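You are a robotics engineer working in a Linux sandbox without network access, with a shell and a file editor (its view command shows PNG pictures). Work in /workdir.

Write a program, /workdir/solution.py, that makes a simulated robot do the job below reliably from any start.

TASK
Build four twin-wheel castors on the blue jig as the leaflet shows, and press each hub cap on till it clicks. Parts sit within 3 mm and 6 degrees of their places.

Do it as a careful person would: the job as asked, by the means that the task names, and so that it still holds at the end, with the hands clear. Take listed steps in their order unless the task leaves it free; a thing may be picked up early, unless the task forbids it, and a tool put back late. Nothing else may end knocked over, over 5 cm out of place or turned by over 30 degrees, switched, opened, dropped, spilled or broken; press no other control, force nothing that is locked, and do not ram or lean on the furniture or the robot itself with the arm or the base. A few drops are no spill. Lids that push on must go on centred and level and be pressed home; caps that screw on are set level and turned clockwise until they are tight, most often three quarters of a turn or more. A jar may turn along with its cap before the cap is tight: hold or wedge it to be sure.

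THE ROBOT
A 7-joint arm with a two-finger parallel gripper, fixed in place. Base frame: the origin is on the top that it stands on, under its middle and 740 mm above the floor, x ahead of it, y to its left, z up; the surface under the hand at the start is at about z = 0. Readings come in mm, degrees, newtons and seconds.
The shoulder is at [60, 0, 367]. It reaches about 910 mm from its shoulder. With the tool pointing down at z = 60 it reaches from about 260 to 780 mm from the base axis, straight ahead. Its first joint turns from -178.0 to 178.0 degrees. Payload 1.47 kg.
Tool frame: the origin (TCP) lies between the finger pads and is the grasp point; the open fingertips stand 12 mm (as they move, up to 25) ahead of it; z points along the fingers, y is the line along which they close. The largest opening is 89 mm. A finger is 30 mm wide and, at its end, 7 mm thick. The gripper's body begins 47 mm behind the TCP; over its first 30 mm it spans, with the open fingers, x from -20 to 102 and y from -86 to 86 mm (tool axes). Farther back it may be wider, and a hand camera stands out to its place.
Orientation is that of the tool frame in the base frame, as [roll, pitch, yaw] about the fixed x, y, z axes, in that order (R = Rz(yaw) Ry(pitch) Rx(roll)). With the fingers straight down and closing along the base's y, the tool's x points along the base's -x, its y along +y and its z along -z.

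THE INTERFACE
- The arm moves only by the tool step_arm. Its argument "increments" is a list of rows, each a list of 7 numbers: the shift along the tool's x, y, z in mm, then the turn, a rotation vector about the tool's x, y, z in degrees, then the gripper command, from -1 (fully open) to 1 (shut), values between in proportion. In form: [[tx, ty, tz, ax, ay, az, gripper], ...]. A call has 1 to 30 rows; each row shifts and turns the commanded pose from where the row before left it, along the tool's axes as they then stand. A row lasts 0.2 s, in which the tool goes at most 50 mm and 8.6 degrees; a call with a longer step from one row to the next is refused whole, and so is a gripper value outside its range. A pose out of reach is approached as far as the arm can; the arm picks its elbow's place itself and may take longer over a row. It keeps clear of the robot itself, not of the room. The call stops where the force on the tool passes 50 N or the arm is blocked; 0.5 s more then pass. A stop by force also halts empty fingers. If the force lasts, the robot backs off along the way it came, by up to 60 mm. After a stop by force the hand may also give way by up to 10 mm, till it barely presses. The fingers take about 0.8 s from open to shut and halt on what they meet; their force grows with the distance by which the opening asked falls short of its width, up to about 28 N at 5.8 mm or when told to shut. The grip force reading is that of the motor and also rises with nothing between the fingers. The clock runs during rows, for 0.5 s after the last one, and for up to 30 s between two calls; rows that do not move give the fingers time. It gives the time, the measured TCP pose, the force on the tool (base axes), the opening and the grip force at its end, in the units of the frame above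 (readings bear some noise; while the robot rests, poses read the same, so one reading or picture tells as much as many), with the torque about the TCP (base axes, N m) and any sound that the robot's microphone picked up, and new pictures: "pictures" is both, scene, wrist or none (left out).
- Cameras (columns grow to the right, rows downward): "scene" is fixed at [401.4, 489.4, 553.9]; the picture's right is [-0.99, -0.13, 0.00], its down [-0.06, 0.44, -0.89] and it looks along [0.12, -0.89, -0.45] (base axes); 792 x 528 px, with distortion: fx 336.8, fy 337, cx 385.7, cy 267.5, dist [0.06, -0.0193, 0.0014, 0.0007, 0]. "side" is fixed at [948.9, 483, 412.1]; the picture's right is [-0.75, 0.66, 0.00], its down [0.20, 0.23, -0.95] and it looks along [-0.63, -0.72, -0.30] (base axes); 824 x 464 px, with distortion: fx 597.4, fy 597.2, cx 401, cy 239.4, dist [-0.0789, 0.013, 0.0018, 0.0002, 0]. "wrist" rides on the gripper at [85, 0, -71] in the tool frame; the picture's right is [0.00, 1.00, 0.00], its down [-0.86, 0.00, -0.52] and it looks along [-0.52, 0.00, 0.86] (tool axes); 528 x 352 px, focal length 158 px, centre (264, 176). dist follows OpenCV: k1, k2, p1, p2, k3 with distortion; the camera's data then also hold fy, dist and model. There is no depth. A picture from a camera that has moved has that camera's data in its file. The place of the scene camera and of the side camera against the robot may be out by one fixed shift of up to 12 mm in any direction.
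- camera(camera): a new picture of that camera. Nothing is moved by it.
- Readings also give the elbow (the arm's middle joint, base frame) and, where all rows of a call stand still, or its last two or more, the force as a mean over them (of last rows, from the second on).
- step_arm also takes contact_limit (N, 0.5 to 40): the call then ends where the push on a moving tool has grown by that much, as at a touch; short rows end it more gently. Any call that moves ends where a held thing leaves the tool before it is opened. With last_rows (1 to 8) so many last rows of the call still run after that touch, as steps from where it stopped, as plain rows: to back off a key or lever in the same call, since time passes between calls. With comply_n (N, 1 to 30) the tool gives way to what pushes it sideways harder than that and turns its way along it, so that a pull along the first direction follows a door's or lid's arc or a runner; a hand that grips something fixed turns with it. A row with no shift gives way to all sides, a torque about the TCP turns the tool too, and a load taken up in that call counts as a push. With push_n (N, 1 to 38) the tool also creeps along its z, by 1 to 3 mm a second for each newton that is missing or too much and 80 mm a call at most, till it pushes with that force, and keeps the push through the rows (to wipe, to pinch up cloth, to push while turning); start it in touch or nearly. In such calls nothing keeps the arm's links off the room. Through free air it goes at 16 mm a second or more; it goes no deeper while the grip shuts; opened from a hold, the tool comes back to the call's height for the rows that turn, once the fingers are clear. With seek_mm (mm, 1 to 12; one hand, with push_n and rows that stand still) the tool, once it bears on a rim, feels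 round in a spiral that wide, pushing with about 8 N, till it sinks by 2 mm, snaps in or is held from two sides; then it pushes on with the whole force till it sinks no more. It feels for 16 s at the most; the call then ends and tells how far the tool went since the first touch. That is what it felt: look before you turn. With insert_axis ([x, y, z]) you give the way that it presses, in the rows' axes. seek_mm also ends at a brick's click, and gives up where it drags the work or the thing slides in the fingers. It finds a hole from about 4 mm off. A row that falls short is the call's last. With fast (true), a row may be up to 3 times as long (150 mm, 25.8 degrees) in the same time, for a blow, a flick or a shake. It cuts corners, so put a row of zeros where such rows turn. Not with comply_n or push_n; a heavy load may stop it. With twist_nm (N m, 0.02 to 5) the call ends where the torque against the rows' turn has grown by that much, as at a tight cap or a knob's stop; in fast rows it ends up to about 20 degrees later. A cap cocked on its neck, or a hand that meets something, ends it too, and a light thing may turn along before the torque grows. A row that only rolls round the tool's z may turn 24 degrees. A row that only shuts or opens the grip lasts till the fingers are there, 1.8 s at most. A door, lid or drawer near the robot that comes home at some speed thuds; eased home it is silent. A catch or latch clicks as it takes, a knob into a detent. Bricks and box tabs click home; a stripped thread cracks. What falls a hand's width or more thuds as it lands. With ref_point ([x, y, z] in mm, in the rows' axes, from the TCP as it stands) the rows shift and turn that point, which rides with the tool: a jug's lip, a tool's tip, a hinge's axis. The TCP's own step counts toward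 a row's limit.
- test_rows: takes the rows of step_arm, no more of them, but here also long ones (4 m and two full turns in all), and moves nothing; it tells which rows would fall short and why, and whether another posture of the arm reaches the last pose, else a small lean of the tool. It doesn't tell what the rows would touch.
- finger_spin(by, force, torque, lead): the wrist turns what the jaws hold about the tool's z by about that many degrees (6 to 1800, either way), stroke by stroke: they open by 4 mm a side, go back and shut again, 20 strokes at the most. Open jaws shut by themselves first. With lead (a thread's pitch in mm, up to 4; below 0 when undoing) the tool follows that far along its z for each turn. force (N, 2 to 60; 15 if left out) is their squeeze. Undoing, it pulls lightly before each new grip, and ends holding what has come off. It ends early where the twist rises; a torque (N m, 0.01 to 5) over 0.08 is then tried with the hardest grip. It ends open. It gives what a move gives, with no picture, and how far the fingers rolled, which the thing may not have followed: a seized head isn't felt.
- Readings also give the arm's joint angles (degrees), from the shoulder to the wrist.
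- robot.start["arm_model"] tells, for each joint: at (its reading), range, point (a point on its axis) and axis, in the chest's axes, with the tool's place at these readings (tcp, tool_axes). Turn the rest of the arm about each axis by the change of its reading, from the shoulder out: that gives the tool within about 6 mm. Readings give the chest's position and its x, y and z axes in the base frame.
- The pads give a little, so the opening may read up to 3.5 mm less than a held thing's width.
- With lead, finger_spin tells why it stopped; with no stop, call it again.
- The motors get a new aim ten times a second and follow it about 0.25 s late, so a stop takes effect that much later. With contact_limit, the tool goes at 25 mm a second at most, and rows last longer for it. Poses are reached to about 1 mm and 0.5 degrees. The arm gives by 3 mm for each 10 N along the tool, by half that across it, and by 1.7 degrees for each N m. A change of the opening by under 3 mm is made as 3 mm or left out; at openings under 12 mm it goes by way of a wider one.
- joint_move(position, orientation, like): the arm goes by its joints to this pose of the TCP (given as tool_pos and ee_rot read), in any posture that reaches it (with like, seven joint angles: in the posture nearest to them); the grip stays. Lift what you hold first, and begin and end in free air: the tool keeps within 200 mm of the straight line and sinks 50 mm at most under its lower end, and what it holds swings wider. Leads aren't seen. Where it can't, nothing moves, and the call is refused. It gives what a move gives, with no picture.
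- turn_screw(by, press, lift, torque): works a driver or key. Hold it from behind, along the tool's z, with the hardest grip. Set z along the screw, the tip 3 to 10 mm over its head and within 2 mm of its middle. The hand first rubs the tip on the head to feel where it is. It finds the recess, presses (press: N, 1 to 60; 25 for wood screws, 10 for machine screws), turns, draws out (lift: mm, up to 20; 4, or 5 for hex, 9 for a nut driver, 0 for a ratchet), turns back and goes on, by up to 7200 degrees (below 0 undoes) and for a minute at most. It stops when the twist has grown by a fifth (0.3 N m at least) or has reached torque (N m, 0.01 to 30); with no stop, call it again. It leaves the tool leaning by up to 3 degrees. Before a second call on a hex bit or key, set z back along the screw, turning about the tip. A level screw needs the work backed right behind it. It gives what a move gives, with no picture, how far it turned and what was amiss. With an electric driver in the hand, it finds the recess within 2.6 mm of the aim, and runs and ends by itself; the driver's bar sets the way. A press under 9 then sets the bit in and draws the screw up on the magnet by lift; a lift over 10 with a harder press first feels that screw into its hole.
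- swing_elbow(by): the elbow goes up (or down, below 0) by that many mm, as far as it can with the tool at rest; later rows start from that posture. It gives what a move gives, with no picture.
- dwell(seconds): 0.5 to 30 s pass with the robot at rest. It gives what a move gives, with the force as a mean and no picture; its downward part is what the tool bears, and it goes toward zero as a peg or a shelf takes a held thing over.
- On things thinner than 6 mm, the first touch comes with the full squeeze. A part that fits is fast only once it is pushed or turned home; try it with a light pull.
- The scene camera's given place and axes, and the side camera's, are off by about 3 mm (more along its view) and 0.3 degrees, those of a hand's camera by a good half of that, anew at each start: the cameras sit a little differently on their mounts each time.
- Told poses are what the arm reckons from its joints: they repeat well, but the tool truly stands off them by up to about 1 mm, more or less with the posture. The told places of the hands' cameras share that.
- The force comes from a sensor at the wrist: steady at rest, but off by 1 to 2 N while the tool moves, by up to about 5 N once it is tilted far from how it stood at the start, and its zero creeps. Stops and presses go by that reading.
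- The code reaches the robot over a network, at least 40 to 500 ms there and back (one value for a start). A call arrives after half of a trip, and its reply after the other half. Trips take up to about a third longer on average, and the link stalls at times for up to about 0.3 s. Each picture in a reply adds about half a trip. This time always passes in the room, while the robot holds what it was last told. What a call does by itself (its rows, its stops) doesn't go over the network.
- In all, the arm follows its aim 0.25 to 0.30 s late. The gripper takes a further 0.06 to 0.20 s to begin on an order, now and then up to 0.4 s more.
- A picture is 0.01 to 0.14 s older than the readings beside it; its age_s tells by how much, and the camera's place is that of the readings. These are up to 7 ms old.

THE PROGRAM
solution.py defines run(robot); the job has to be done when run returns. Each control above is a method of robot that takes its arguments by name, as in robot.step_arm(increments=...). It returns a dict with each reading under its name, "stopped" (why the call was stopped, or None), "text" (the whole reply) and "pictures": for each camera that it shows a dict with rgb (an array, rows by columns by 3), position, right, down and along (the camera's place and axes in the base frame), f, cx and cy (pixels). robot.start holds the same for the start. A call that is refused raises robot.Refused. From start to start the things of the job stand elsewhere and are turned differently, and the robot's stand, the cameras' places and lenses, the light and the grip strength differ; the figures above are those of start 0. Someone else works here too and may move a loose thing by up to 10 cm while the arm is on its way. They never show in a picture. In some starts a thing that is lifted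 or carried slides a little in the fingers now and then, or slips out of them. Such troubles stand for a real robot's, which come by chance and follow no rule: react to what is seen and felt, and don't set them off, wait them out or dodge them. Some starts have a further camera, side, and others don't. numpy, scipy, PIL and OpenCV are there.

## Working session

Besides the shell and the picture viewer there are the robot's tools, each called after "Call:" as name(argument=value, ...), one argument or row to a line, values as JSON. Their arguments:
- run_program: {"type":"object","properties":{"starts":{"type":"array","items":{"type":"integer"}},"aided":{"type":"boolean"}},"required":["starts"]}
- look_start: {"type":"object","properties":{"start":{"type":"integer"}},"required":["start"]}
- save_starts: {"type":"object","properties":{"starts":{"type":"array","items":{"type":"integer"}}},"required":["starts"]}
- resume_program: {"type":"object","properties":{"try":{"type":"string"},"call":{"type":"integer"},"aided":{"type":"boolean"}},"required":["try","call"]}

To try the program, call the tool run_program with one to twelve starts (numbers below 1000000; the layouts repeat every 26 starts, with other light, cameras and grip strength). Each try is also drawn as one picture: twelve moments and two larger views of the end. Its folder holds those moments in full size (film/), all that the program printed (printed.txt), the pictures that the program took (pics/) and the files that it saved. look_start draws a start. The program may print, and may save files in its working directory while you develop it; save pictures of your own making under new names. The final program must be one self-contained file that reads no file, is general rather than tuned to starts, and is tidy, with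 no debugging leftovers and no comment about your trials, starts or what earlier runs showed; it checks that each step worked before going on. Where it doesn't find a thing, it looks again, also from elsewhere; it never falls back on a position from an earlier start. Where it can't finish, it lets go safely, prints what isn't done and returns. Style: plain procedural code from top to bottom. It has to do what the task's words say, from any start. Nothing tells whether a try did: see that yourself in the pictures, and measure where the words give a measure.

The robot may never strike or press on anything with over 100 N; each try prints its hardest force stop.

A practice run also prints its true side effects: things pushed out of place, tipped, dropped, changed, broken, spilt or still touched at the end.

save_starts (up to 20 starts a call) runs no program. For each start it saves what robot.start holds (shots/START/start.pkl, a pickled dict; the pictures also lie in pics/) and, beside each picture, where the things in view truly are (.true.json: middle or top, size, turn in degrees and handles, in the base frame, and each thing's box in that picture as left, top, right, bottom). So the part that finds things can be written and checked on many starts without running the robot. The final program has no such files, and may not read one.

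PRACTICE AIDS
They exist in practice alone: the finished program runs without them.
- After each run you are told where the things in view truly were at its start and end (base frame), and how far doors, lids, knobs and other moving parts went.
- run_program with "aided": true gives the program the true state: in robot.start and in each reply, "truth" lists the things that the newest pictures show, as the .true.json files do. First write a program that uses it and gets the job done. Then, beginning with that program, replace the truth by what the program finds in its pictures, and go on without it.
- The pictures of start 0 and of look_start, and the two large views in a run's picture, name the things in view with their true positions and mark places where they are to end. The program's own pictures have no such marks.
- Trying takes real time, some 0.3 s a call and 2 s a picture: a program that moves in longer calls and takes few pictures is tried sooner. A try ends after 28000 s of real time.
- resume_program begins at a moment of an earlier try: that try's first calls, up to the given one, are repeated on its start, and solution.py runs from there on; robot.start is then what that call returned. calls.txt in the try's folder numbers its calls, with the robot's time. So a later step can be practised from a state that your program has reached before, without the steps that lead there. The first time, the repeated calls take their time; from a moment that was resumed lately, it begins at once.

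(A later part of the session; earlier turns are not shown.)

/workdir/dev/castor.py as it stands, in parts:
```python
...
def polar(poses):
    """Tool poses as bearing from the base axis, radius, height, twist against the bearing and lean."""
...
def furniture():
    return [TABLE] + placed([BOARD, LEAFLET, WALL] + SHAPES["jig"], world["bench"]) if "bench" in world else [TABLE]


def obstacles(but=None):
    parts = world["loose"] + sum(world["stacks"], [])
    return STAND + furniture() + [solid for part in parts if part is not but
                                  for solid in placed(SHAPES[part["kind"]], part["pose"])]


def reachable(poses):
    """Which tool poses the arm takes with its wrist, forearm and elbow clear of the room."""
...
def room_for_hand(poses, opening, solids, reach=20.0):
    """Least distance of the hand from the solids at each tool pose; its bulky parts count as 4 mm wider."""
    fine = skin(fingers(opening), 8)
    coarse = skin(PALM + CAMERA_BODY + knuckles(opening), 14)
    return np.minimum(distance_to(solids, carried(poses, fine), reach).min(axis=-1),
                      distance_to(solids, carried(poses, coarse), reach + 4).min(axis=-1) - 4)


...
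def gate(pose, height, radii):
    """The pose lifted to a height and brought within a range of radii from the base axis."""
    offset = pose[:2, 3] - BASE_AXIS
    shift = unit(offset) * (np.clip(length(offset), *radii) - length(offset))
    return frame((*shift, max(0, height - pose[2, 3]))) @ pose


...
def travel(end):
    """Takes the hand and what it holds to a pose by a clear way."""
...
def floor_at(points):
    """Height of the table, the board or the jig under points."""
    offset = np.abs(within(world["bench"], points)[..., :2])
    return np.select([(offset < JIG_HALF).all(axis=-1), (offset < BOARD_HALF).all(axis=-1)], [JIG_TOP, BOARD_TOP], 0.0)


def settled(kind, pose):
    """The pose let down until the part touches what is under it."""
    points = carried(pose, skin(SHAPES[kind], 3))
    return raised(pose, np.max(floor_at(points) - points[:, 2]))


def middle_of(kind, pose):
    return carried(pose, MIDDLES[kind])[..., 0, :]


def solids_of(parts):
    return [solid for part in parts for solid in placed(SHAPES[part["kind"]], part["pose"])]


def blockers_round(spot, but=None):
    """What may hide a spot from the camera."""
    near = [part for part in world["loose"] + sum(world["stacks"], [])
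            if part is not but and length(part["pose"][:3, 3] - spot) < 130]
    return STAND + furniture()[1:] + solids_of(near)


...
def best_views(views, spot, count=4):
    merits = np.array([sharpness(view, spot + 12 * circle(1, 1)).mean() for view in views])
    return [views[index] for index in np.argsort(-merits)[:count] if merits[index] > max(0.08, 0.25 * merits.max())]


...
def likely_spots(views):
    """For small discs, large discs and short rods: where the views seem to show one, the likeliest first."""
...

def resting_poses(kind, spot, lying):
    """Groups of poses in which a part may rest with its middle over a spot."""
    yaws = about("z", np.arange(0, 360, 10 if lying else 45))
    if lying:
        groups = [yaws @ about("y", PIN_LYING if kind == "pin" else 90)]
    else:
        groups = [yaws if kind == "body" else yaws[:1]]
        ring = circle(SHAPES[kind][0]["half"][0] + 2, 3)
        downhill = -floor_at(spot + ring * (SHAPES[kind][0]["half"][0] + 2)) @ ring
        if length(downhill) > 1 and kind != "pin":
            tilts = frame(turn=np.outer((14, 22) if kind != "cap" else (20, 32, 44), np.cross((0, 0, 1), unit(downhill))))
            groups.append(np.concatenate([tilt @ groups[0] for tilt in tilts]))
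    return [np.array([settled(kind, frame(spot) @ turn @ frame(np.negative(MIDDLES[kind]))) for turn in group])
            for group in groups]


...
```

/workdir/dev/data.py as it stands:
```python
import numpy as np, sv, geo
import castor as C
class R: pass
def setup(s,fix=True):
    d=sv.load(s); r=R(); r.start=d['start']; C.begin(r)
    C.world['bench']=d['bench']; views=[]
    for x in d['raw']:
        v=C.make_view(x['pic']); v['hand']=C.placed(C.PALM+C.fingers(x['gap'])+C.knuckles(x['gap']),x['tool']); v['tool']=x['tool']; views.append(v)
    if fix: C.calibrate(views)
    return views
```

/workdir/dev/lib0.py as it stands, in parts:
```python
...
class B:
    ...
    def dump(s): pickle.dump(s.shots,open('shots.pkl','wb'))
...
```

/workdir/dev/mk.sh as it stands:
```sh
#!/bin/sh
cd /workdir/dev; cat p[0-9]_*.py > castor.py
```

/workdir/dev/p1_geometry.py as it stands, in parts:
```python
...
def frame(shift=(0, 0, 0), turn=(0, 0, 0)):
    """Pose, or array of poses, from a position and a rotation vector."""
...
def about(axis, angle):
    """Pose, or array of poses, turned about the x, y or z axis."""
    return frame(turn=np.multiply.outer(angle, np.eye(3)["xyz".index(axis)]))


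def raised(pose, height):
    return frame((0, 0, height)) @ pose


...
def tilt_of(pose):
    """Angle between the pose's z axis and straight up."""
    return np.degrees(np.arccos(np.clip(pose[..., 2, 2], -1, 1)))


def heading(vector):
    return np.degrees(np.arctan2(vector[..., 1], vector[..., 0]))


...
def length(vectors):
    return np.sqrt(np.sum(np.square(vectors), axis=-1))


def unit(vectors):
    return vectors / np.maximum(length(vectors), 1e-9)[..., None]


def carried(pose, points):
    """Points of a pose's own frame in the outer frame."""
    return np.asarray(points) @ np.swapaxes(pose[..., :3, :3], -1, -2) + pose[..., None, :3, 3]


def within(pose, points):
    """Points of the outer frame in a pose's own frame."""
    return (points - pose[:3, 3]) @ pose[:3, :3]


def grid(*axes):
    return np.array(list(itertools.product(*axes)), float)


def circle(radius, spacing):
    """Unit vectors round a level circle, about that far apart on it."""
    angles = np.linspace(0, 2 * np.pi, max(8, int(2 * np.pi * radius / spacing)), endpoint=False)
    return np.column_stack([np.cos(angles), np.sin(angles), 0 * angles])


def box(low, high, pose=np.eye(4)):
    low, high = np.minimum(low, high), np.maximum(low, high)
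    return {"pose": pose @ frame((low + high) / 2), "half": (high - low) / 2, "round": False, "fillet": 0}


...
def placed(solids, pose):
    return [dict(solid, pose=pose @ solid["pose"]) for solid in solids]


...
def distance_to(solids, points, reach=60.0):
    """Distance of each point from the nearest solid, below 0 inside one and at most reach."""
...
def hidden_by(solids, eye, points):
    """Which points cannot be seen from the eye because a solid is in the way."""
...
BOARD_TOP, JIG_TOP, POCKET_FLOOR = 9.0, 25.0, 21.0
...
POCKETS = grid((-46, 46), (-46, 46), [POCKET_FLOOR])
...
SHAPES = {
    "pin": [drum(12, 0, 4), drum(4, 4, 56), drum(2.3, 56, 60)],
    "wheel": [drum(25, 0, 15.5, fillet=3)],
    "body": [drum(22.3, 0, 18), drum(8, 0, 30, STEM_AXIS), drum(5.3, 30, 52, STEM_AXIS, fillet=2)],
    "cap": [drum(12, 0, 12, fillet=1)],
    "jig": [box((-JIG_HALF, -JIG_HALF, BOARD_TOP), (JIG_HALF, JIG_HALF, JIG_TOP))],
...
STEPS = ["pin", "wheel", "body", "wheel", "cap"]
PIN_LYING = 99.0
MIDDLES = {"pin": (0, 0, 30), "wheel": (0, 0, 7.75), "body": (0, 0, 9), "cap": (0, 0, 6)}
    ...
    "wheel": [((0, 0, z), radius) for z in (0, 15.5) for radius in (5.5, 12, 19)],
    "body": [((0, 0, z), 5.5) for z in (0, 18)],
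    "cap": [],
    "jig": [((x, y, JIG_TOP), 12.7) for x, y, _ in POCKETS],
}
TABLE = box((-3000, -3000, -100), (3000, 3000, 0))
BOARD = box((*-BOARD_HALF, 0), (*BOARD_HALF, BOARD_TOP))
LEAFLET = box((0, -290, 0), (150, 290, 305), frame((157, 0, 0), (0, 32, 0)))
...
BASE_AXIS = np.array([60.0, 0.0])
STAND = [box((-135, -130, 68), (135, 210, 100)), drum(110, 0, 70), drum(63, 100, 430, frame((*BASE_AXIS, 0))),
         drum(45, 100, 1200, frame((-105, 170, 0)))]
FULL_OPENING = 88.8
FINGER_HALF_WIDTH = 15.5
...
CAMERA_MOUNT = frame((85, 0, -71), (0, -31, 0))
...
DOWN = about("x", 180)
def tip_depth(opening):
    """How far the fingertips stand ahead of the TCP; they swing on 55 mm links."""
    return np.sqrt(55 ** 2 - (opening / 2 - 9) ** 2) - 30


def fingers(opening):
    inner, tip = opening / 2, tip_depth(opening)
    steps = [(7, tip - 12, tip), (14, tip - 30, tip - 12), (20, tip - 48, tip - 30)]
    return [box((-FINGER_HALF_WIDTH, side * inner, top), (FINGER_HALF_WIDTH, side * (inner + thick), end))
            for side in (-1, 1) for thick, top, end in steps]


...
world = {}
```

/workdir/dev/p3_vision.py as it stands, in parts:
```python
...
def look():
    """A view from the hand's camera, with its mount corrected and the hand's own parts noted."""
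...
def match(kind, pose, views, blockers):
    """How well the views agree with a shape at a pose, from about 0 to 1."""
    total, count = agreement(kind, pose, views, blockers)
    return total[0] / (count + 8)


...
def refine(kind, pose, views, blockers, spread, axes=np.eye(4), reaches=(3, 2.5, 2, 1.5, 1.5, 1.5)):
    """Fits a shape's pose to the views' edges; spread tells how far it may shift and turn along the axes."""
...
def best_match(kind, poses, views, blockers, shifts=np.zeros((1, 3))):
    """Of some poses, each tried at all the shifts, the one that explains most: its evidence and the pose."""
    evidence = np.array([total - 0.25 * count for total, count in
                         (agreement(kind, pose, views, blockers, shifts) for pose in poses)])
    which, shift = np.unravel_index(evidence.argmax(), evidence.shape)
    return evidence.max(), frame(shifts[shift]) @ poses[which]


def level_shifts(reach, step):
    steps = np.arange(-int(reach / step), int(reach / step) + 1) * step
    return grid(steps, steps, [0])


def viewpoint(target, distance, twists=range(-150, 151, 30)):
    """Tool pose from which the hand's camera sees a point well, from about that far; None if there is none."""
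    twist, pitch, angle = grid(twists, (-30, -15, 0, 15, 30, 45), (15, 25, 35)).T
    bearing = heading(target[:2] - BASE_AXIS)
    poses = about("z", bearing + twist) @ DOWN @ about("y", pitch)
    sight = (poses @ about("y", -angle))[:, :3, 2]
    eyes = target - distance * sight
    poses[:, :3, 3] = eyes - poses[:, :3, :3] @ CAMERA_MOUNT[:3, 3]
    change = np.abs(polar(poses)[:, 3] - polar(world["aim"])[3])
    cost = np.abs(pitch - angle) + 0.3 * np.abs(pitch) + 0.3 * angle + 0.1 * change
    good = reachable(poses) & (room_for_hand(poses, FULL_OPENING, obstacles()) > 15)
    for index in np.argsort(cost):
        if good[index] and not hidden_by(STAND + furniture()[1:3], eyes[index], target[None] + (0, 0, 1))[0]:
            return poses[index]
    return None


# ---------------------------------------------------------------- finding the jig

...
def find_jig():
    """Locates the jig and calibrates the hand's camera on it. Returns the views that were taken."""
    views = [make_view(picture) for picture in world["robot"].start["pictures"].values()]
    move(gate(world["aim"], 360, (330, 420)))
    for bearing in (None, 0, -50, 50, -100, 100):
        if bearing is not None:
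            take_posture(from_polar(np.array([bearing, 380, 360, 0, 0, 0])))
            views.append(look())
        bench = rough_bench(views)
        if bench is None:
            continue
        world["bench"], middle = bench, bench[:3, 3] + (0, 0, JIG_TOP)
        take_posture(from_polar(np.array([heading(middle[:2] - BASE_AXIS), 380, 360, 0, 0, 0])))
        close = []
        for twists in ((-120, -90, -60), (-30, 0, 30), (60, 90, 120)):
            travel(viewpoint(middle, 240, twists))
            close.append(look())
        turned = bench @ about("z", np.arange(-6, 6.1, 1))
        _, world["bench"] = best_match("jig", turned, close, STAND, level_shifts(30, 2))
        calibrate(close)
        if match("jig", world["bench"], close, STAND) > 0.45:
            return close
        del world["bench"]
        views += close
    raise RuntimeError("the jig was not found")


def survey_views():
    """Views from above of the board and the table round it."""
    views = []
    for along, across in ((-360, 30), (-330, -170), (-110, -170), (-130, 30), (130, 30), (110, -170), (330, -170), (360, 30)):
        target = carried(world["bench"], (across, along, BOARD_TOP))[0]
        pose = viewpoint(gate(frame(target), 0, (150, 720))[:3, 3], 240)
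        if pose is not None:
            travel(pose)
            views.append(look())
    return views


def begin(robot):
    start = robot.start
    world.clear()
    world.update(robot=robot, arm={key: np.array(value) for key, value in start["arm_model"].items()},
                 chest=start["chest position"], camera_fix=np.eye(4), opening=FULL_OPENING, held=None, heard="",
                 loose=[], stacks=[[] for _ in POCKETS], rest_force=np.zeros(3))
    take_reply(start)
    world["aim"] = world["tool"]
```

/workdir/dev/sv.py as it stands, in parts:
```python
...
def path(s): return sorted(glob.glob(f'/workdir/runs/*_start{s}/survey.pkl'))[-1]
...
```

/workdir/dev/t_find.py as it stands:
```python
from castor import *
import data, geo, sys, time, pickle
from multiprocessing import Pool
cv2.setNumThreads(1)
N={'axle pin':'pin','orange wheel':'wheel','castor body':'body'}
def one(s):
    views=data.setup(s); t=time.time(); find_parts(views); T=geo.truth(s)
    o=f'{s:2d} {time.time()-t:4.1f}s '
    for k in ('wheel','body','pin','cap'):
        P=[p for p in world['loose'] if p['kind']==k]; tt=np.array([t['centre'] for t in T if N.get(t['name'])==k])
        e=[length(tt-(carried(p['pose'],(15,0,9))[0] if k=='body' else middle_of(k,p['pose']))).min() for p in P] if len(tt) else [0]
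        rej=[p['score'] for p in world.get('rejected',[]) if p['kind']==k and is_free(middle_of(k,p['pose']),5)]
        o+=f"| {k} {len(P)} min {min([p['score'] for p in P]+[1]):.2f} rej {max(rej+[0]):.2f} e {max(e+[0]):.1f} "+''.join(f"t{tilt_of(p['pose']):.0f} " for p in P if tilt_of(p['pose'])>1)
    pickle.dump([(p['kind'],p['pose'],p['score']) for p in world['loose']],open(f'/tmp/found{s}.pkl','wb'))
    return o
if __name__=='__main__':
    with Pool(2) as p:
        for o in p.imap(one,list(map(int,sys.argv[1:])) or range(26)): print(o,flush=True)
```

View /tmp/a.png

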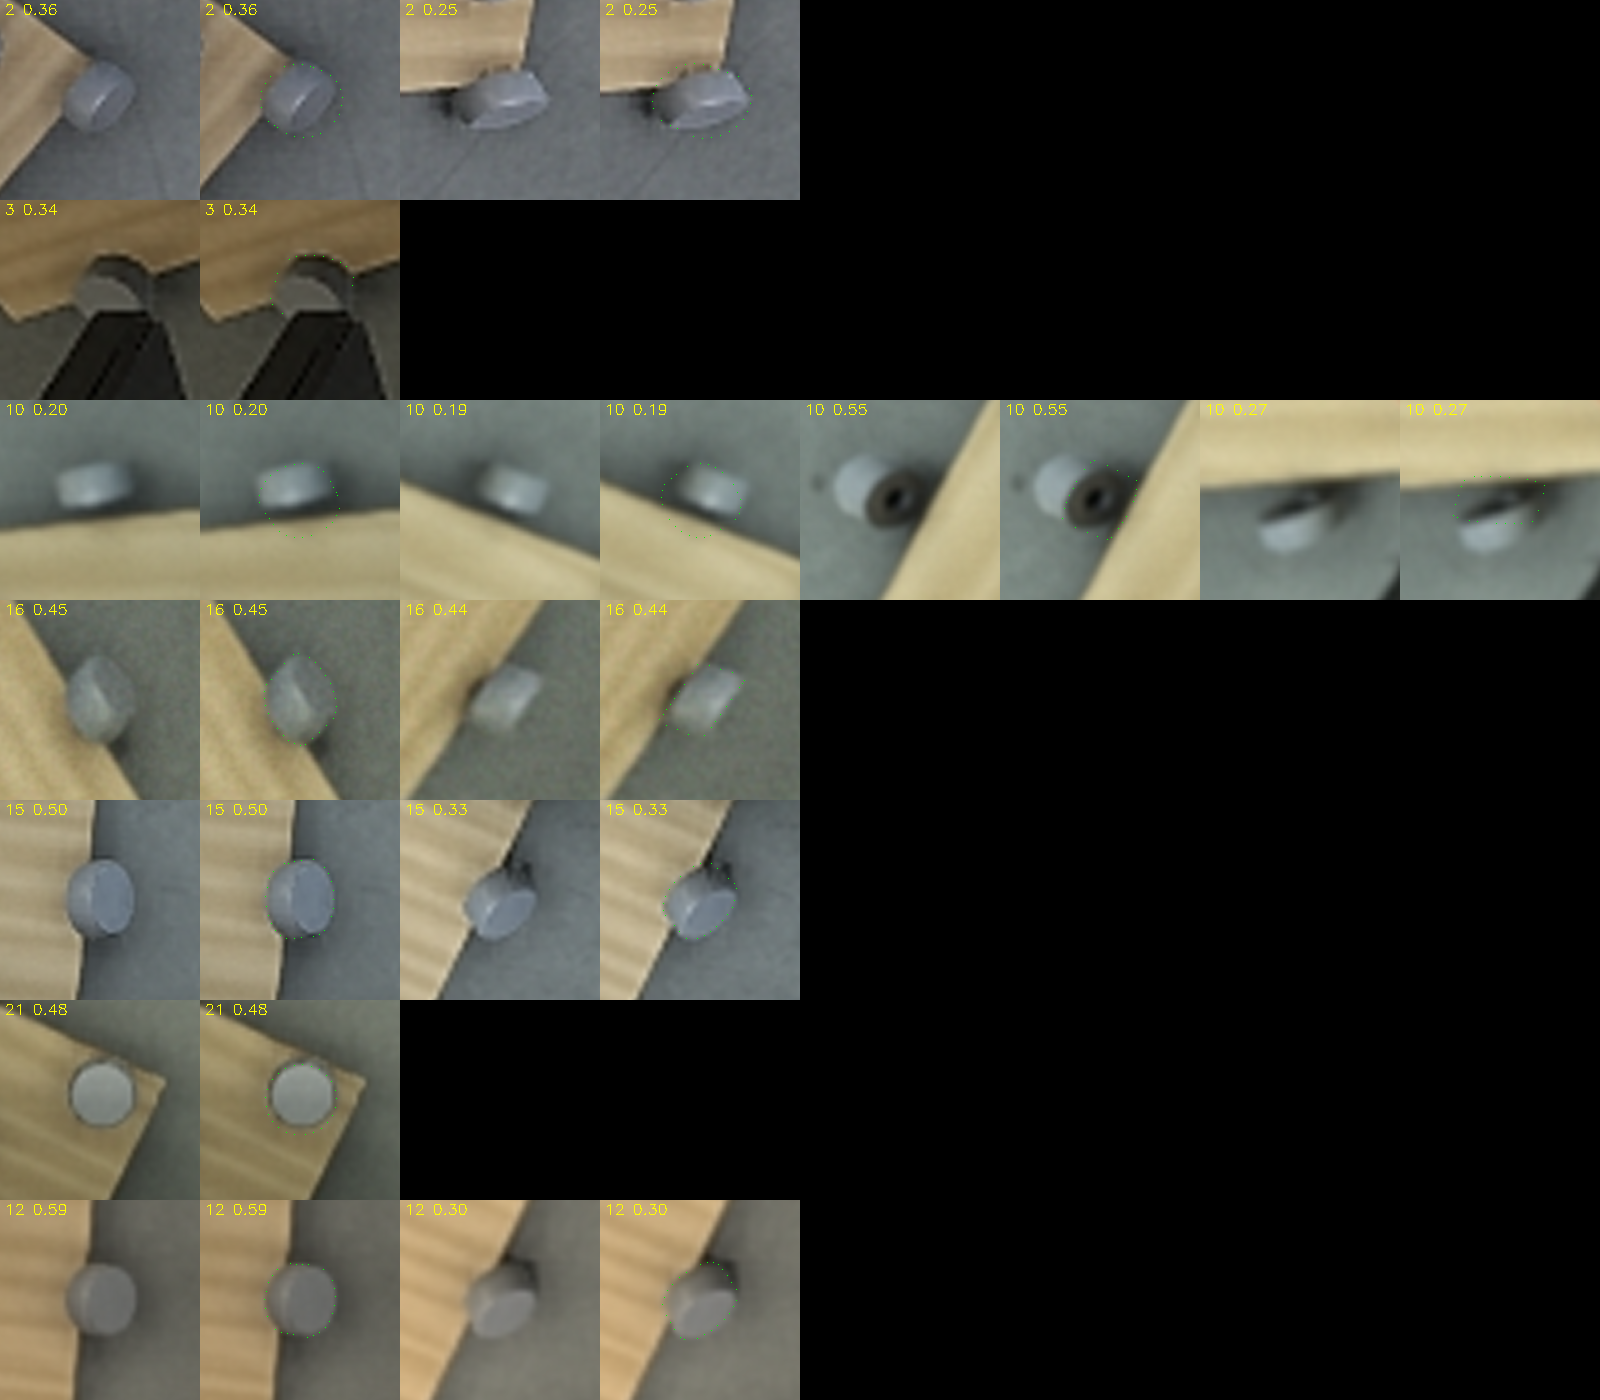

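```bash
cd /workdir/dev; python - <<'EOF'
s=open('p4_parts.py').read()
s=s[:s.index('def resting_poses')]+'''def resting_poses(kind, spot, attitude):
    """Groups of poses in which a part may rest with its middle over a spot: upright, lying or overturned."""
    radius = SHAPES[kind][0]["half"][0]
    centred = frame(np.negative(MIDDLES[kind]))
    if attitude == "lying":
        turns = about("z", np.arange(0, 360, 10)) @ about("y", PIN_LYING if kind == "pin" else 90)
        return [np.array([settled(kind, frame(spot) @ turn @ centred) for turn in turns])]
    turns = about("z", np.arange(0, 360, 45 if kind == "body" else 360)) @ about("x", 180 * (attitude == "overturned"))
    ring = circle(radius + 4, 3)
    floors = floor_at(spot + ring * (radius + 4))
    groups = [frame((*spot[:2], floor + MIDDLES[kind][2])) @ turns @ centred for floor in np.unique(floors)]
    if len(groups) > 1 and kind != "pin":
        axis = np.cross(unit(floors @ ring), (0, 0, 1))
        for tilt in (30, 42, 54) if kind == "cap" else (13, 20):
            groups.append(np.array([settled(kind, frame(spot, tilt * axis) @ turn @ centred) for turn in turns]))
    return groups


def is_flat(pose):
    return abs(pose[2, 2]) > 0.99999


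def can_rest(kind, pose):
    """Whether a part would stay in a pose, neither sunk in what is under it nor hanging over it."""
    if not is_flat(pose):
        return abs(settled(kind, pose)[2, 3] - pose[2, 3]) < 3.5 and 7 < tilt_of(pose) < 173
    middle, ring = middle_of(kind, pose), circle(30, 3)
    underside = middle[2] - MIDDLES[kind][2]
    return all(abs(floor_at(middle + ring * radius).max() - underside) < 1
               for radius in (3, SHAPES[kind][0]["half"][0] - 3.5))


def refit(kind, pose, views, blockers):
    """A resting part's pose, fitted closely: a flat one stays flat on its floor."""
    spread = (4, 4, 0, 0, 0, 10) if is_flat(pose) else (4, 4, 0.3, 0.3, 0.3, 10) if kind == "pin" else (4, 4, 2, 8, 8, 10)
    return refine(kind, pose, views, blockers, spread)


def part_at(spot, kinds, attitudes, views):
    """The part that best explains what the views show at a spot, with a score and whether it is beyond doubt."""
    views, blockers = best_views(views, spot), blockers_round(spot)
    fits = []
    for kind, attitude in itertools.product(kinds, attitudes):
        for poses in resting_poses(kind, spot, attitude):
            pose = refit(kind, best_match(kind, poses, views, blockers, level_shifts(8, 2))[1], views, blockers)
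            if kind == "body":
                turned = pose @ about("z", np.arange(0, 360, 4))
                pose = refit(kind, best_match(kind, turned, views, blockers)[1], views, blockers)
            belief = (1 if is_flat(pose) else 0.93) * (1 if can_rest(kind, pose) else 0.6)
            belief *= 0.93 if attitude == "overturned" else 1
            fits.append((best_match(kind, [pose], views, blockers)[0] * belief, kind, pose))
    evidence, kind, pose = max(fits, key=lambda fit: fit[0])
    rival = max([fit[0] for fit in fits if fit[1] != kind], default=0)
    score = match(kind, pose, views, blockers)
    plain = is_flat(pose) and pose[2, 2] > 0 and score > 0.5 or kind == "wheel" and score > 0.6
    return {"kind": kind, "pose": pose, "score": score, "sure": plain and rival < 0.85 * evidence}


def is_free(spot):
    """Whether a spot is neither in a known part or the furniture nor in a pocket."""
    solids = solids_of(world["loose"] + sum(world["stacks"], [])) + STAND + furniture()[2:3]
    pockets = carried(world["bench"], POCKETS)
    return distance_to(solids, spot[None])[0] > 5 and length((pockets - spot)[:, :2]).min() > 12


def lacking(kind):
    return len(POCKETS) * STEPS.count(kind) - sum(part["kind"] == kind for part in sum(world["stacks"], world["loose"]))


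def is_wanted(part):
    return lacking(part["kind"]) > 0 and is_free(middle_of(part["kind"], part["pose"]))


def best_first(parts):
    return sorted(parts, key=lambda part: -part["score"])


def find_parts(views):
    """Notes the lacking parts that the views show clearly and returns those that they only hint at."""
    spots, doubts = likely_spots(views), []
    for shape, kinds, attitude in (("large", ("wheel", "body"), "upright"), ("small", ("cap", "pin"), "upright"),
                                   ("rod", ("pin", "wheel"), "lying")):
        if not any(lacking(kind) for kind in kinds):
            continue
        kinds = [kind for kind in kinds if lacking(kind) or attitude == "upright"]
        free = [spot for spot in spots[shape] if is_free(spot)][:14]
        for part in best_first([part_at(spot, kinds, [attitude], views) for spot in free]):
            if part["sure"] and is_wanted(part):
                world["loose"].append(part)
            elif part["score"] > 0.2:
                doubts.append(part)
    return doubts


def inspected(doubt):
    """What lies at a doubtful part's place, judged from close views from three sides."""
    spot = middle_of(doubt["kind"], doubt["pose"])
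    views = []
    for side in (-120, 0, 120):
        pose = viewpoint(spot, 170, side)
        if pose is not None:
            travel(pose)
            views.append(look())
    if doubt["kind"] == "pin" and not is_flat(doubt["pose"]):
        return part_at(spot, ["pin"], ["lying"], views)
    if doubt["kind"] in ("wheel", "body"):
        fits = [part_at(spot, ["wheel"], ["upright", "lying"], views), part_at(spot, ["body"], ["upright", "overturned"], views)]
        return best_first(fits)[0]
    part = part_at(spot, ["cap", "pin"], ["upright"], views)
    return part if part["kind"] == "pin" else part_at(spot, ["cap"], ["upright", "lying", "overturned"], views)


def take_stock(views):
    """Finds the loose parts anew, starting from views of the whole bench."""
    world["loose"], faint = [], []
    for doubt in best_first(find_parts(views)):
        if len(faint) < 8 and is_wanted(doubt):
            part = inspected(doubt)
            (world["loose"] if part["score"] > 0.45 and is_wanted(part) else faint).append(part)
    for part in best_first(faint):
        if part["score"] > 0.3 and is_wanted(part):
            world["loose"].append(part)
'''
open('p4_parts.py','w').write(s)

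s=open('p3_vision.py').read()
old=s[s.index('def viewpoint('):s.index('# ---------------------------------------------------------------- finding the jig')]
new='''def viewpoint(target, distance, side=None, twists=range(-150, 151, 30)):
    """Tool pose, above all parts, from which the hand's camera sees a point from about that far; else None.

    The camera looks from above, or aslant from a side, which is an angle against the way out from the base.
    """
    twist, pitch, angle, farther = grid(twists, (-30, -15, 0, 15, 30, 45), (15, 25, 35), (0, 30)).T
    bearing = heading(target[:2] - BASE_AXIS)
    poses = about("z", bearing + twist) @ DOWN @ about("y", pitch)
    sight = (poses @ about("y", -angle))[:, :3, 2]
    eyes = target - (distance + farther)[:, None] * sight
    poses[:, :3, 3] = eyes - poses[:, :3, :3] @ CAMERA_MOUNT[:3, 3]
    wanted = (np.eye(4) if side is None else about("z", bearing + side) @ about("y", 35))[:3, 2]
    change = np.abs(polar(poses)[:, 3] - polar(world["aim"])[3])
    cost = 57 * length(sight + wanted) + 0.3 * (np.abs(pitch) + angle + farther) + 0.05 * change
    good = reachable(poses) & (room_for_hand(poses, FULL_OPENING, obstacles() + [PART_ZONE]) > 13)
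    for index in np.argsort(cost):
        if good[index] and not hidden_by(STAND + furniture()[2:3], eyes[index], target[None])[0]:
            return poses[index]
    return None


'''
s=s.replace(old,new).replace("viewpoint(middle, 240, twists)","viewpoint(middle, 240, None, twists)")
old=s[s.index('def survey_views('):s.index('def begin(')]
new='''def survey_views(rows=(-150, 60), ends=400):
    """Views from above of the board and the table round it, in rows along the board."""
    targets = carried(world["bench"], grid(rows, np.linspace(-ends, ends, 6), [BOARD_TOP]))
    views = []
    for target in targets[np.argsort(heading(targets[:, :2] - BASE_AXIS))]:
        pose = viewpoint(gate(frame(target), 0, (150, 740))[:3, 3], 230)
        if pose is not None:
            travel(pose)
            views.append(look())
    return views


'''
s=s.replace(old,new)
open('p3_vision.py','w').write(s)
s=open('p1_geometry.py').read()
s=s.replace('"cap": [],','"cap": [((0, 0, 0), 4.2)],').replace('BOARD = box(','PART_ZONE = box((-3000, -3000, -100), (3000, 3000, 70))\nBOARD = box(')
s=s.replace('''"body": [((0, 0, z), 5.5) for''','''"body": [((0, 0, z), 5) for''')
open('p1_geometry.py','w').write(s)
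EOF
cat > p5_grasp.py <<'EOF'


# ---------------------------------------------------------------- planning how to take and place a part

def grips_for(kind):
    """Tool poses in a part's frame, closing across its bore; their pitches; how much of its side the pads hold."""
    width, heights, side = GRIPS[kind]
    height, pitch, offset, depth = grid(heights, range(-80, 81, 10), (0, -4, 4, -8, 8, -11, 11), np.arange(2, 8.1)).T
    tip = tip_depth(width)
    grips = frame(np.outer(height, (0, 0, 1))) @ DOWN @ about("y", pitch)
    grips = grips @ frame(np.column_stack([-offset, 0 * offset, depth - tip]))
    x, _, z = np.moveaxis(carried(np.linalg.inv(grips), grid([0], [0], np.arange(*side, 0.25))), -1, 0)
    hold = 0.25 * np.sum((np.abs(x) < 14.5) & (z < tip - 1.5), axis=1)
    return grips, pitch, np.minimum(hold, 16) - 0.1 * np.abs(offset) + 0.05 * height


def tips_over_floor(poses, width):
    """Least height of the fingertips' corners over what is under them."""
    corners = grid((-FINGER_HALF_WIDTH, 0, FINGER_HALF_WIDTH), np.outer((-1, 1), (width / 2, width / 2 + 12)).ravel(),
                   [tip_depth(width)])
    corners = carried(poses, corners)
    return np.min(corners[..., 2] - floor_at(corners), axis=-1)


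def way_out(pick):
    """Poses by which the hand leaves a pick, or comes to it: a short way straight up, then back along the fingers."""
    lifted = raised(pick, 10)
    return np.stack([pick, lifted, lifted @ frame((0, 0, -18)), lifted @ frame((0, 0, -36))])


def cost_of_way(poses, opening, solids):
    """For ways of a few poses each: a cost that grows with lean and tightness, infinite where one is blocked."""
    cost = np.full(poses.shape[1], np.inf)
    good = np.flatnonzero(reachable(poses[0]))
    if len(good):
        poses = poses[:, good]
        floors = furniture()[:2] + furniture()[4:]
        room = np.min([room_for_hand(step, opening, solids, 12) for step in poses], axis=0)
        clear = (room > 2.6) & reachable(poses[-1]) & (room_for_hand(poses[0], opening, floors, 5) > 2)
        twist, lean = polar(poses[0])[:, 3], 180 - tilt_of(poses[0])
        cost[good] = np.where(clear, 0.3 * lean + 0.005 * lean ** 2 + 40 / np.maximum(room, 1) + (twist / 70) ** 2, np.inf)
    return cost


def plan_transfer(part, goal, rise, steepest):
    """The best grip (tool pose in the part's frame) and place pose that bring a part to a goal; None if none does.

    The hand comes down to the goal from a height of rise, leaning by no more than steepest.
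    """
    kind, pose, width = part["kind"], part["pose"], GRIPS[part["kind"]][0]
    opening = width + CLEARANCE
    grips, pitch, hold = grips_for(kind)
    usable = (np.abs(pitch) <= steepest) & (hold >= 4.5) & (tips_over_floor(goal @ grips, width) > 2.4)
    grips, pitch, hold = grips[usable], pitch[usable], hold[usable]
    downhill = 0 if is_flat(pose) else heading(pose[2, :2])
    yaws = BODY_YAWS if kind == "body" else downhill + np.arange(0, 360, 15)
    picks = pose @ about("z", yaws)[:, None] @ grips
    possible = (tips_over_floor(picks, width) > 2.4) & (np.abs(picks[..., 2, 1]) < 0.2) & (picks[..., 2, 2] < -0.3)
    options = [(row, np.argmax(hold * choice)) for row in range(len(yaws)) for value in np.unique(pitch)
               for choice in [possible[row] & (pitch == value)] if choice.any()]
    if not options:
        return None
    rows, columns = np.transpose(options)
    things = STAND + furniture()[2:4] + solids_of(sum(world["stacks"], world["loose"]))
    costs = cost_of_way(way_out(picks[rows, columns]), opening, things) + 40 / hold[columns]
    others = STAND + furniture()[2:4] + solids_of([other for other in sum(world["stacks"], world["loose"]) if other is not part])
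    best, plan, placings = np.inf, None, {}
    for option in np.argsort(costs):
        row, column = rows[option], columns[option]
        if costs[option] + 3 >= best:
            break
        if column not in placings:
            places = goal @ about("z", yaws) @ grips[column]
            way = np.stack([raised(places, height) for height in np.linspace(0, rise, 4)])
            placings[column] = places, cost_of_way(way, opening, others + placed(SHAPES[kind], goal))
        places, place_costs = placings[column]
        choice = row if kind == "body" else place_costs.argmin()
        if costs[option] + place_costs[choice] < best:
            best = costs[option] + place_costs[choice]
            plan = {"part": part, "grip": about("z", yaws[row]) @ grips[column], "place": places[choice],
                    "goal": places[choice] @ np.linalg.inv(about("z", yaws[row]) @ grips[column]), "cost": best}
    return plan


def seat_of(place, level):
    """Pose of the part at a level of the stack on one of the jig's pockets."""
    pocket = POCKETS[place]
    return world["bench"] @ frame((*pocket[:2], SEATS[level]), (0, 0, 0 if pocket[0] > 0 else 180))


def free_places(part):
    """A few level places in easy reach, roomy and not far from a part, where it can be set down."""
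    spots = carried(world["bench"], grid(np.arange(-300, 101, 20), np.arange(-340, 341, 20), [0]))
    spots[:, 2] = floor_at(spots)
    level = np.ptp(floor_at(spots[:, None] + 45 * circle(20, 5)), axis=1) == 0
    solids = STAND + furniture()[2:] + solids_of([other for other in sum(world["stacks"], world["loose"]) if other is not part])
    room = np.minimum(distance_to(solids, spots + (0, 0, 12), 110.0), distance_to(solids, spots + (0, 0, 70), 110.0))
    radius = length(spots[:, :2] - BASE_AXIS)
    merit = np.where(level & (room > 45) & (radius > 260) & (radius < 620),
                     room - 0.1 * length(spots - part["pose"][:3, 3]) - 0.1 * np.abs(radius - 450), -np.inf)
    for _ in range(4):
        if merit.max() > -np.inf:
            spot = spots[merit.argmax()]
            merit[length(spots - spot) < 90] = -np.inf
            yield spot


def plan_staging(part):
    """A plan that sets an awkward part down upright where it is easy to take again; None if there is none."""
    plans = []
    for spot in free_places(part):
        for yaw in (0, 120, 240) if part["kind"] == "body" else (0,):
            plans.append(plan_transfer(part, frame(spot, (0, 0, yaw)), 40, 70))
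        if any(plans):
            return min(filter(None, plans), key=lambda plan: plan["cost"])
    return None
EOF
python - <<'EOF'
s=open('/workdir/dev/p1_geometry.py').read()
s=s.replace('PIN_LYING =','''SEATS = [POCKET_FLOOR, 25.0, 41.0, 59.0, 75.0]
PIN_LYING =''').replace('TABLE = box(','''# How a part is gripped: its width, heights for the grip's middle, the stretch of its side that the pads can press.
GRIPS = {"pin": (8, (20, 30, 44), (7, 56)), "wheel": (50, (8,), (3, 12.6)), "body": (47, (9,), (0.5, 17.5)),
         "cap": (24, (6, 8), (1, 11))}
BODY_YAWS = np.array([0, -20, -40, -60, 180, 160, 140, 120])
CLEARANCE = 14
TABLE = box(''')
open('/workdir/dev/p1_geometry.py','w').write(s)
EOF
./mk.sh; cd ..; cat > solution.py <<'EOF'
import sys, pickle, time
sys.path.insert(0,'/workdir/dev')
import numpy as np
import castor as C
def run(robot):
    raw=[]
    cam=robot.camera
    class W:
        start=robot.start
        def __getattr__(s,n): return getattr(robot,n)
        def camera(s,**k):
            r=cam(**k); raw.append(dict(pic=r['pictures']['wrist'],tool=C.world['tool'].copy(),gap=C.world['reply']['finger_gap'],truth=r.get('truth'))); return r
    C.begin(W())
    t=time.process_time()
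    insp=C.inspected; log=[]
    def inspected(d):
        n=len(raw); p=insp(d); log.append((n,len(raw),d,p))
        print('insp',d['kind'],round(d['score'],2),'->',p['kind'],round(p['score'],2),'tilt',C.tilt_of(p['pose']).round(),C.within(C.world['bench'],C.middle_of(p['kind'],p['pose'])).round()); return p
    C.inspected=inspected
    try:
        close=C.find_jig()
        v=C.survey_views()
        C.take_stock(close+v)
        print(len(raw),'views; time',C.world['reply']['time'],'cpu',round(time.process_time()-t,1),[C.lacking(k) for k in C.GRIPS])
    finally:
        pickle.dump(dict(raw=raw,bench=C.world.get('bench'),fix=C.world['camera_fix'],start=dict(robot.start),loose=C.world['loose'],log=log),open('stock.pkl','wb'))
EOF
cd dev; sed -i 's/find_parts(views); T/D=find_parts(views); world["rejected"]=D; T/' t_find.py; export OMP_NUM_THREADS=1 OPENBLAS_NUM_THREADS=1; python t_find.py 0 2 4 5 10 12 15 18
```

```text
multiprocessing.pool.RemoteTraceback: 
"""
Traceback (most recent call last):
  File "/workdir/dev/t_find.py", line 12, in one
    rej=[p['score'] for p in world.get('rejected',[]) if p['kind']==k and is_free(middle_of(k,p['pose']),5)]
                                                                          ~~~~~~~^^^^^^^^^^^^^^^^^^^^^^^^^^
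TypeError: is_free() takes 1 positional argument but 2 were given
"""

The above exception was the direct cause of the following exception:

Traceback (most recent call last):
  File "/workdir/dev/t_find.py", line 18, in <module>
    for o in p.imap(one,list(map(int,sys.argv[1:])) or range(26)): print(o,flush=True)
             ~~~~~~^^^^^^^^^^^^^^^^^^^^^^^^^^^^^^^^^^^^^^^^^^^^^^
TypeError: is_free() takes 1 positional argument but 2 were given
```

```bash
cd /workdir/dev; sed -i "s/p\['pose'\]),5)\]/p['pose']))]/" t_find.py; export OMP_NUM_THREADS=1 OPENBLAS_NUM_THREADS=1; python t_find.py 0 2 4 5 10 12 15 18
```

```text
 0 21.4s | wheel 8 min 0.78 rej 0.00 e 2.1 t11 t16 | body 4 min 0.70 rej 0.30 e 2.2 | pin 3 min 0.57 rej 0.44 e 0.9 | cap 4 min 0.57 rej 0.42 e 0.0 
 2 24.0s | wheel 8 min 0.77 rej 0.00 e 2.2 t18 t13 | body 4 min 0.67 rej 0.00 e 3.0 | pin 2 min 0.59 rej 0.48 e 0.8 | cap 3 min 0.66 rej 0.46 e 0.0 
 4 20.8s | wheel 8 min 0.71 rej 0.00 e 2.8 | body 4 min 0.60 rej 0.29 e 3.9 | pin 1 min 0.61 rej 0.47 e 1.8 | cap 4 min 0.55 rej 0.43 e 0.0 
 5 24.8s | wheel 8 min 0.75 rej 0.00 e 1.5 t15 | body 4 min 0.68 rej 0.00 e 1.2 | pin 3 min 0.57 rej 0.53 e 0.8 | cap 4 min 0.62 rej 0.31 e 0.0 
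10 18.2s | wheel 8 min 0.75 rej 0.00 e 2.0 t11 | body 4 min 0.69 rej 0.24 e 2.1 | pin 3 min 0.54 rej 0.43 e 0.9 | cap 0 min 1.00 rej 0.58 e 0.0 
12 16.0s | wheel 8 min 0.73 rej 0.00 e 1.6 t11 | body 4 min 0.72 rej 0.29 e 2.8 | pin 1 min 0.57 rej 0.49 e 0.8 | cap 3 min 0.56 rej 0.50 e 0.0 
15 18.7s | wheel 8 min 0.77 rej 0.00 e 3.2 t13 | body 4 min 0.69 rej 0.24 e 3.2 | pin 2 min 0.56 rej 0.50 e 1.2 | cap 3 min 0.62 rej 0.49 e 0.0 
18 22.3s | wheel 8 min 0.73 rej 0.00 e 2.2 t19 | body 4 min 0.69 rej 0.31 e 3.2 | pin 2 min 0.52 rej 0.50 e 2.5 | cap 3 min 0.55 rej 0.58 e 0.0 
```

Call:
run_program(
  starts=[10,2,18],
)

```text
start 10: the program crashed; ended at 156 s after 65 calls; force stops 0; side effects: none; picture: runs/013_start10/film.png
truly, at the start (base frame, mm): axle pin middle [772.0, 244.0, 39.0], turned -114.0 degrees; orange wheel middle [502.0, 240.0, 17.0], turned -135.0 degrees; orange wheel middle [559.0, 184.0, 17.0], turned -135.0 degrees; castor body middle [627.0, 115.0, 18.0], turned -135.0 degrees; axle pin middle [163.0, -99.0, 39.0], turned -135.0 degrees; orange wheel middle [283.0, 21.0, 17.0], turned -135.0 degrees; orange wheel middle [339.0, -35.0, 17.0], turned -135.0 degrees; castor body middle [407.0, -105.0, 18.0], turned -135.0 degrees; axle pin middle [579.0, 368.0, 39.0], turned 104.0 degrees; orange wheel middle [612.0, 439.0, 13.0], turned 62.0 degrees; orange wheel middle [617.0, 242.0, 17.0], turned -135.0 degrees; castor body middle [742.0, 179.0, 18.0], turned 132.0 degrees; axle pin middle [205.0, -141.0, 39.0], turned -135.0 degrees; orange wheel middle [225.0, -37.0, 17.0], turned -135.0 degrees; orange wheel middle [281.0, -93.0, 17.0], turned -135.0 degrees; castor body middle [358.0, -178.0, 18.0], turned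 -7.0 degrees
truly, at the end (base frame, mm): axle pin middle [772.0, 244.0, 39.0], turned -114.0 degrees; orange wheel middle [502.0, 240.0, 17.0], turned -135.0 degrees; orange wheel middle [559.0, 184.0, 17.0], turned -135.0 degrees; castor body middle [627.0, 115.0, 18.0], turned -135.0 degrees; axle pin middle [163.0, -99.0, 39.0], turned -135.0 degrees; orange wheel middle [283.0, 21.0, 17.0], turned -135.0 degrees; orange wheel middle [339.0, -35.0, 17.0], turned -135.0 degrees; castor body middle [407.0, -105.0, 18.0], turned -135.0 degrees; axle pin middle [579.0, 368.0, 39.0], turned 104.0 degrees; orange wheel middle [612.0, 439.0, 13.0], turned 62.0 degrees; orange wheel middle [617.0, 242.0, 17.0], turned -135.0 degrees; castor body middle [742.0, 179.0, 18.0], turned 132.0 degrees; axle pin middle [205.0, -141.0, 39.0], turned -135.0 degrees; orange wheel middle [225.0, -37.0, 17.0], turned -135.0 degrees; orange wheel middle [281.0, -93.0, 17.0], turned -135.0 degrees; castor body middle [358.0, -178.0, 18.0], turned -7.0 degrees
insp cap 0.56 -> cap 0.67 tilt 46.0 [ -12. -374.   12.]
insp cap 0.52 -> cap 0.64 tilt 36.0 [ 145. -322.   11.]
insp pin 0.49 -> pin 0.63 tilt 0.0 [ -36. -325.   39.]
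insp cap 0.46 -> cap 0.56 tilt 44.0 [ 17. 375.  12.]
insp pin 0.44 -> pin 0.47 tilt 0.0 [-130.  301.   39.]
Traceback (most recent call last):
  File "solution.py", line 23, in run
    C.take_stock(close+v)
    ~~~~~~~~~~~~^^^^^^^^^
  File "/workdir/dev/castor.py", line 909, in take_stock
    part = inspected(doubt)
  File "solution.py", line 17, in inspected
    n=len(raw); p=insp(d); log.append((n,len(raw),d,p))
                  ~~~~^^^
  File "/workdir/dev/castor.py", line 893, in inspected
    travel(pose)
    ~~~~~~^^^^^^
  File "/workdir/dev/castor.py", line 413, in travel
    follow(np.concatenate([[*leg, leg[-1]] for leg in legs]))
    ~~~~~~^^^^^^^^^^^^^^^^^^^^^^^^^^^^^^^^^^^^^^^^^^^^^^^^^^^
  File "/workdir/dev/castor.py", line 375, in follow
    take_reply(world["robot"].step_arm(increments=rows, **options))
               ~~~~~~~~~~~~~~~~~~~~~~~^^^^^^^^^^^^^^^^^^^^^^^^^^^^
Refused: row 1 steps farther than a row can; nothing moved

start 2: the program crashed; ended at 88 s after 39 calls; force stops 0; side effects: none; picture: runs/013_start2/film.png
truly, at the start (base frame, mm): axle pin middle [724.0, -91.0, 8.0], turned -9.0 degrees; orange wheel middle [510.0, 7.0, 8.0], turned 167.0 degrees; orange wheel middle [525.0, -265.0, 17.0], turned 180.0 degrees; castor body middle [524.0, -362.0, 18.0], turned -180.0 degrees; axle pin middle [45.0, -185.0, 39.0], turned 180.0 degrees; orange wheel middle [254.0, -136.0, 15.0], turned -25.0 degrees; orange wheel middle [215.0, -265.0, 17.0], turned 180.0 degrees; castor body middle [221.0, -368.0, 18.0], turned 158.0 degrees; axle pin middle [736.0, -210.0, 39.0], turned 155.0 degrees; orange wheel middle [659.0, -125.0, 13.0], turned -166.0 degrees; orange wheel middle [610.0, -233.0, 17.0], turned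 -10.0 degrees; castor body middle [615.0, -328.0, 18.0], turned 108.0 degrees; axle pin middle [45.0, -245.0, 39.0], turned 180.0 degrees; orange wheel middle [133.0, -185.0, 17.0], turned 180.0 degrees; orange wheel middle [133.0, -265.0, 17.0], turned 180.0 degrees; castor body middle [106.0, -377.0, 18.0], turned 10.0 degrees
truly, at the end (base frame, mm): axle pin middle [724.0, -91.0, 8.0], turned -9.0 degrees; orange wheel middle [510.0, 7.0, 8.0], turned 167.0 degrees; orange wheel middle [525.0, -265.0, 17.0], turned 180.0 degrees; castor body middle [524.0, -362.0, 18.0], turned -180.0 degrees; axle pin middle [45.0, -185.0, 39.0], turned 180.0 degrees; orange wheel middle [254.0, -136.0, 15.0], turned -25.0 degrees; orange wheel middle [215.0, -265.0, 17.0], turned 180.0 degrees; castor body middle [221.0, -368.0, 18.0], turned 158.0 degrees; axle pin middle [736.0, -210.0, 39.0], turned 155.0 degrees; orange wheel middle [659.0, -125.0, 13.0], turned -166.0 degrees; orange wheel middle [610.0, -233.0, 17.0], turned -10.0 degrees; castor body middle [615.0, -328.0, 18.0], turned 108.0 degrees; axle pin middle [45.0, -245.0, 39.0], turned 180.0 degrees; orange wheel middle [133.0, -185.0, 17.0], turned 180.0 degrees; orange wheel middle [133.0, -265.0, 17.0], turned 180.0 degrees; castor body middle [106.0, -377.0, 18.0], turned 10.0 degrees
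insp cap 0.55 -> cap 0.42 tilt 45.0 [143. 361.  12.]
Traceback (most recent call last):
  File "solution.py", line 23, in run
    C.take_stock(close+v)
    ~~~~~~~~~~~~^^^^^^^^^
  File "/workdir/dev/castor.py", line 909, in take_stock
    part = inspected(doubt)
  File "solution.py", line 17, in inspected
    n=len(raw); p=insp(d); log.append((n,len(raw),d,p))
                  ~~~~^^^
  File "/workdir/dev/castor.py", line 893, in inspected
    travel(pose)
    ~~~~~~^^^^^^
  File "/workdir/dev/castor.py", line 413, in travel
    follow(np.concatenate([[*leg, leg[-1]] for leg in legs]))
    ~~~~~~^^^^^^^^^^^^^^^^^^^^^^^^^^^^^^^^^^^^^^^^^^^^^^^^^^^
  File "/workdir/dev/castor.py", line 375, in follow
    take_reply(world["robot"].step_arm(increments=rows, **options))
               ~~~~~~~~~~~~~~~~~~~~~~~^^^^^^^^^^^^^^^^^^^^^^^^^^^^
Refused: row 1 steps farther than a row can; nothing moved

start 18: the program crashed; ended at 150 s after 67 calls; force stops 0; side effects: none; picture: runs/013_start18/film.png
truly, at the start (base frame, mm): axle pin middle [386.0, 88.0, 8.0], turned 176.0 degrees; orange wheel middle [132.0, -162.0, 15.0], turned -165.0 degrees; orange wheel middle [265.0, -175.0, 17.0], turned -90.0 degrees; castor body middle [362.0, -176.0, 18.0], turned -90.0 degrees; axle pin middle [185.0, -655.0, 39.0], turned -90.0 degrees; orange wheel middle [153.0, -435.0, 17.0], turned -4.0 degrees; orange wheel middle [265.0, -485.0, 17.0], turned -90.0 degrees; castor body middle [368.0, -484.0, 18.0], turned 140.0 degrees; axle pin middle [334.0, 97.0, 8.0], turned -160.0 degrees; orange wheel middle [159.0, -65.0, 17.0], turned -143.0 degrees; orange wheel middle [264.0, -21.0, 17.0], turned 98.0 degrees; castor body middle [362.0, -88.0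, 18.0], turned -90.0 degrees; axle pin middle [245.0, -655.0, 39.0], turned -90.0 degrees; orange wheel middle [185.0, -567.0, 17.0], turned -90.0 degrees; orange wheel middle [265.0, -567.0, 17.0], turned -90.0 degrees; castor body middle [362.0, -574.0, 18.0], turned -90.0 degrees
truly, at the end (base frame, mm): axle pin middle [386.0, 88.0, 8.0], turned 176.0 degrees; orange wheel middle [132.0, -162.0, 15.0], turned -165.0 degrees; orange wheel middle [265.0, -175.0, 17.0], turned -90.0 degrees; castor body middle [362.0, -176.0, 18.0], turned -90.0 degrees; axle pin middle [185.0, -655.0, 39.0], turned -90.0 degrees; orange wheel middle [153.0, -435.0, 17.0], turned -4.0 degrees; orange wheel middle [265.0, -485.0, 17.0], turned -90.0 degrees; castor body middle [368.0, -484.0, 18.0], turned 140.0 degrees; axle pin middle [334.0, 97.0, 8.0], turned -160.0 degrees; orange wheel middle [159.0, -65.0, 17.0], turned -143.0 degrees; orange wheel middle [264.0, -21.0, 17.0], turned 98.0 degrees; castor body middle [362.0, -88.0, 18.0], turned -90.0 degrees; axle pin middle [245.0, -655.0, 39.0], turned -90.0 degrees; orange wheel middle [185.0, -567.0, 17.0], turned -90.0 degrees; orange wheel middle [265.0, -567.0, 17.0], turned -90.0 degrees; castor body middle [362.0, -574.0, 18.0], turned -90.0 degrees
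insp cap 0.54 -> cap 0.6 tilt 36.0 [  6. 376.  11.]
insp pin 0.49 -> pin 0.55 tilt 99.0 [107. 417.   8.]
insp pin 0.45 -> pin 0.42 tilt 0.0 [ -35. -325.   39.]
insp pin 0.44 -> pin 0.45 tilt 0.0 [ -96. -325.   39.]
insp pin 0.39 -> pin 0.53 tilt 99.0 [ 54. 427.   8.]
Traceback (most recent call last):
  File "solution.py", line 23, in run
    C.take_stock(close+v)
    ~~~~~~~~~~~~^^^^^^^^^
  File "/workdir/dev/castor.py", line 909, in take_stock
    part = inspected(doubt)
  File "solution.py", line 17, in inspected
    n=len(raw); p=insp(d); log.append((n,len(raw),d,p))
                  ~~~~^^^
  File "/workdir/dev/castor.py", line 893, in inspected
    travel(pose)
    ~~~~~~^^^^^^
  File "/workdir/dev/castor.py", line 413, in travel
    follow(np.concatenate([[*leg, leg[-1]] for leg in legs]))
    ~~~~~~^^^^^^^^^^^^^^^^^^^^^^^^^^^^^^^^^^^^^^^^^^^^^^^^^^^
  File "/workdir/dev/castor.py", line 375, in follow
    take_reply(world["robot"].step_arm(increments=rows, **options))
               ~~~~~~~~~~~~~~~~~~~~~~~^^^^^^^^^^^^^^^^^^^^^^^^^^^^
Refused: row 1 steps farther than a row can; nothing moved
```

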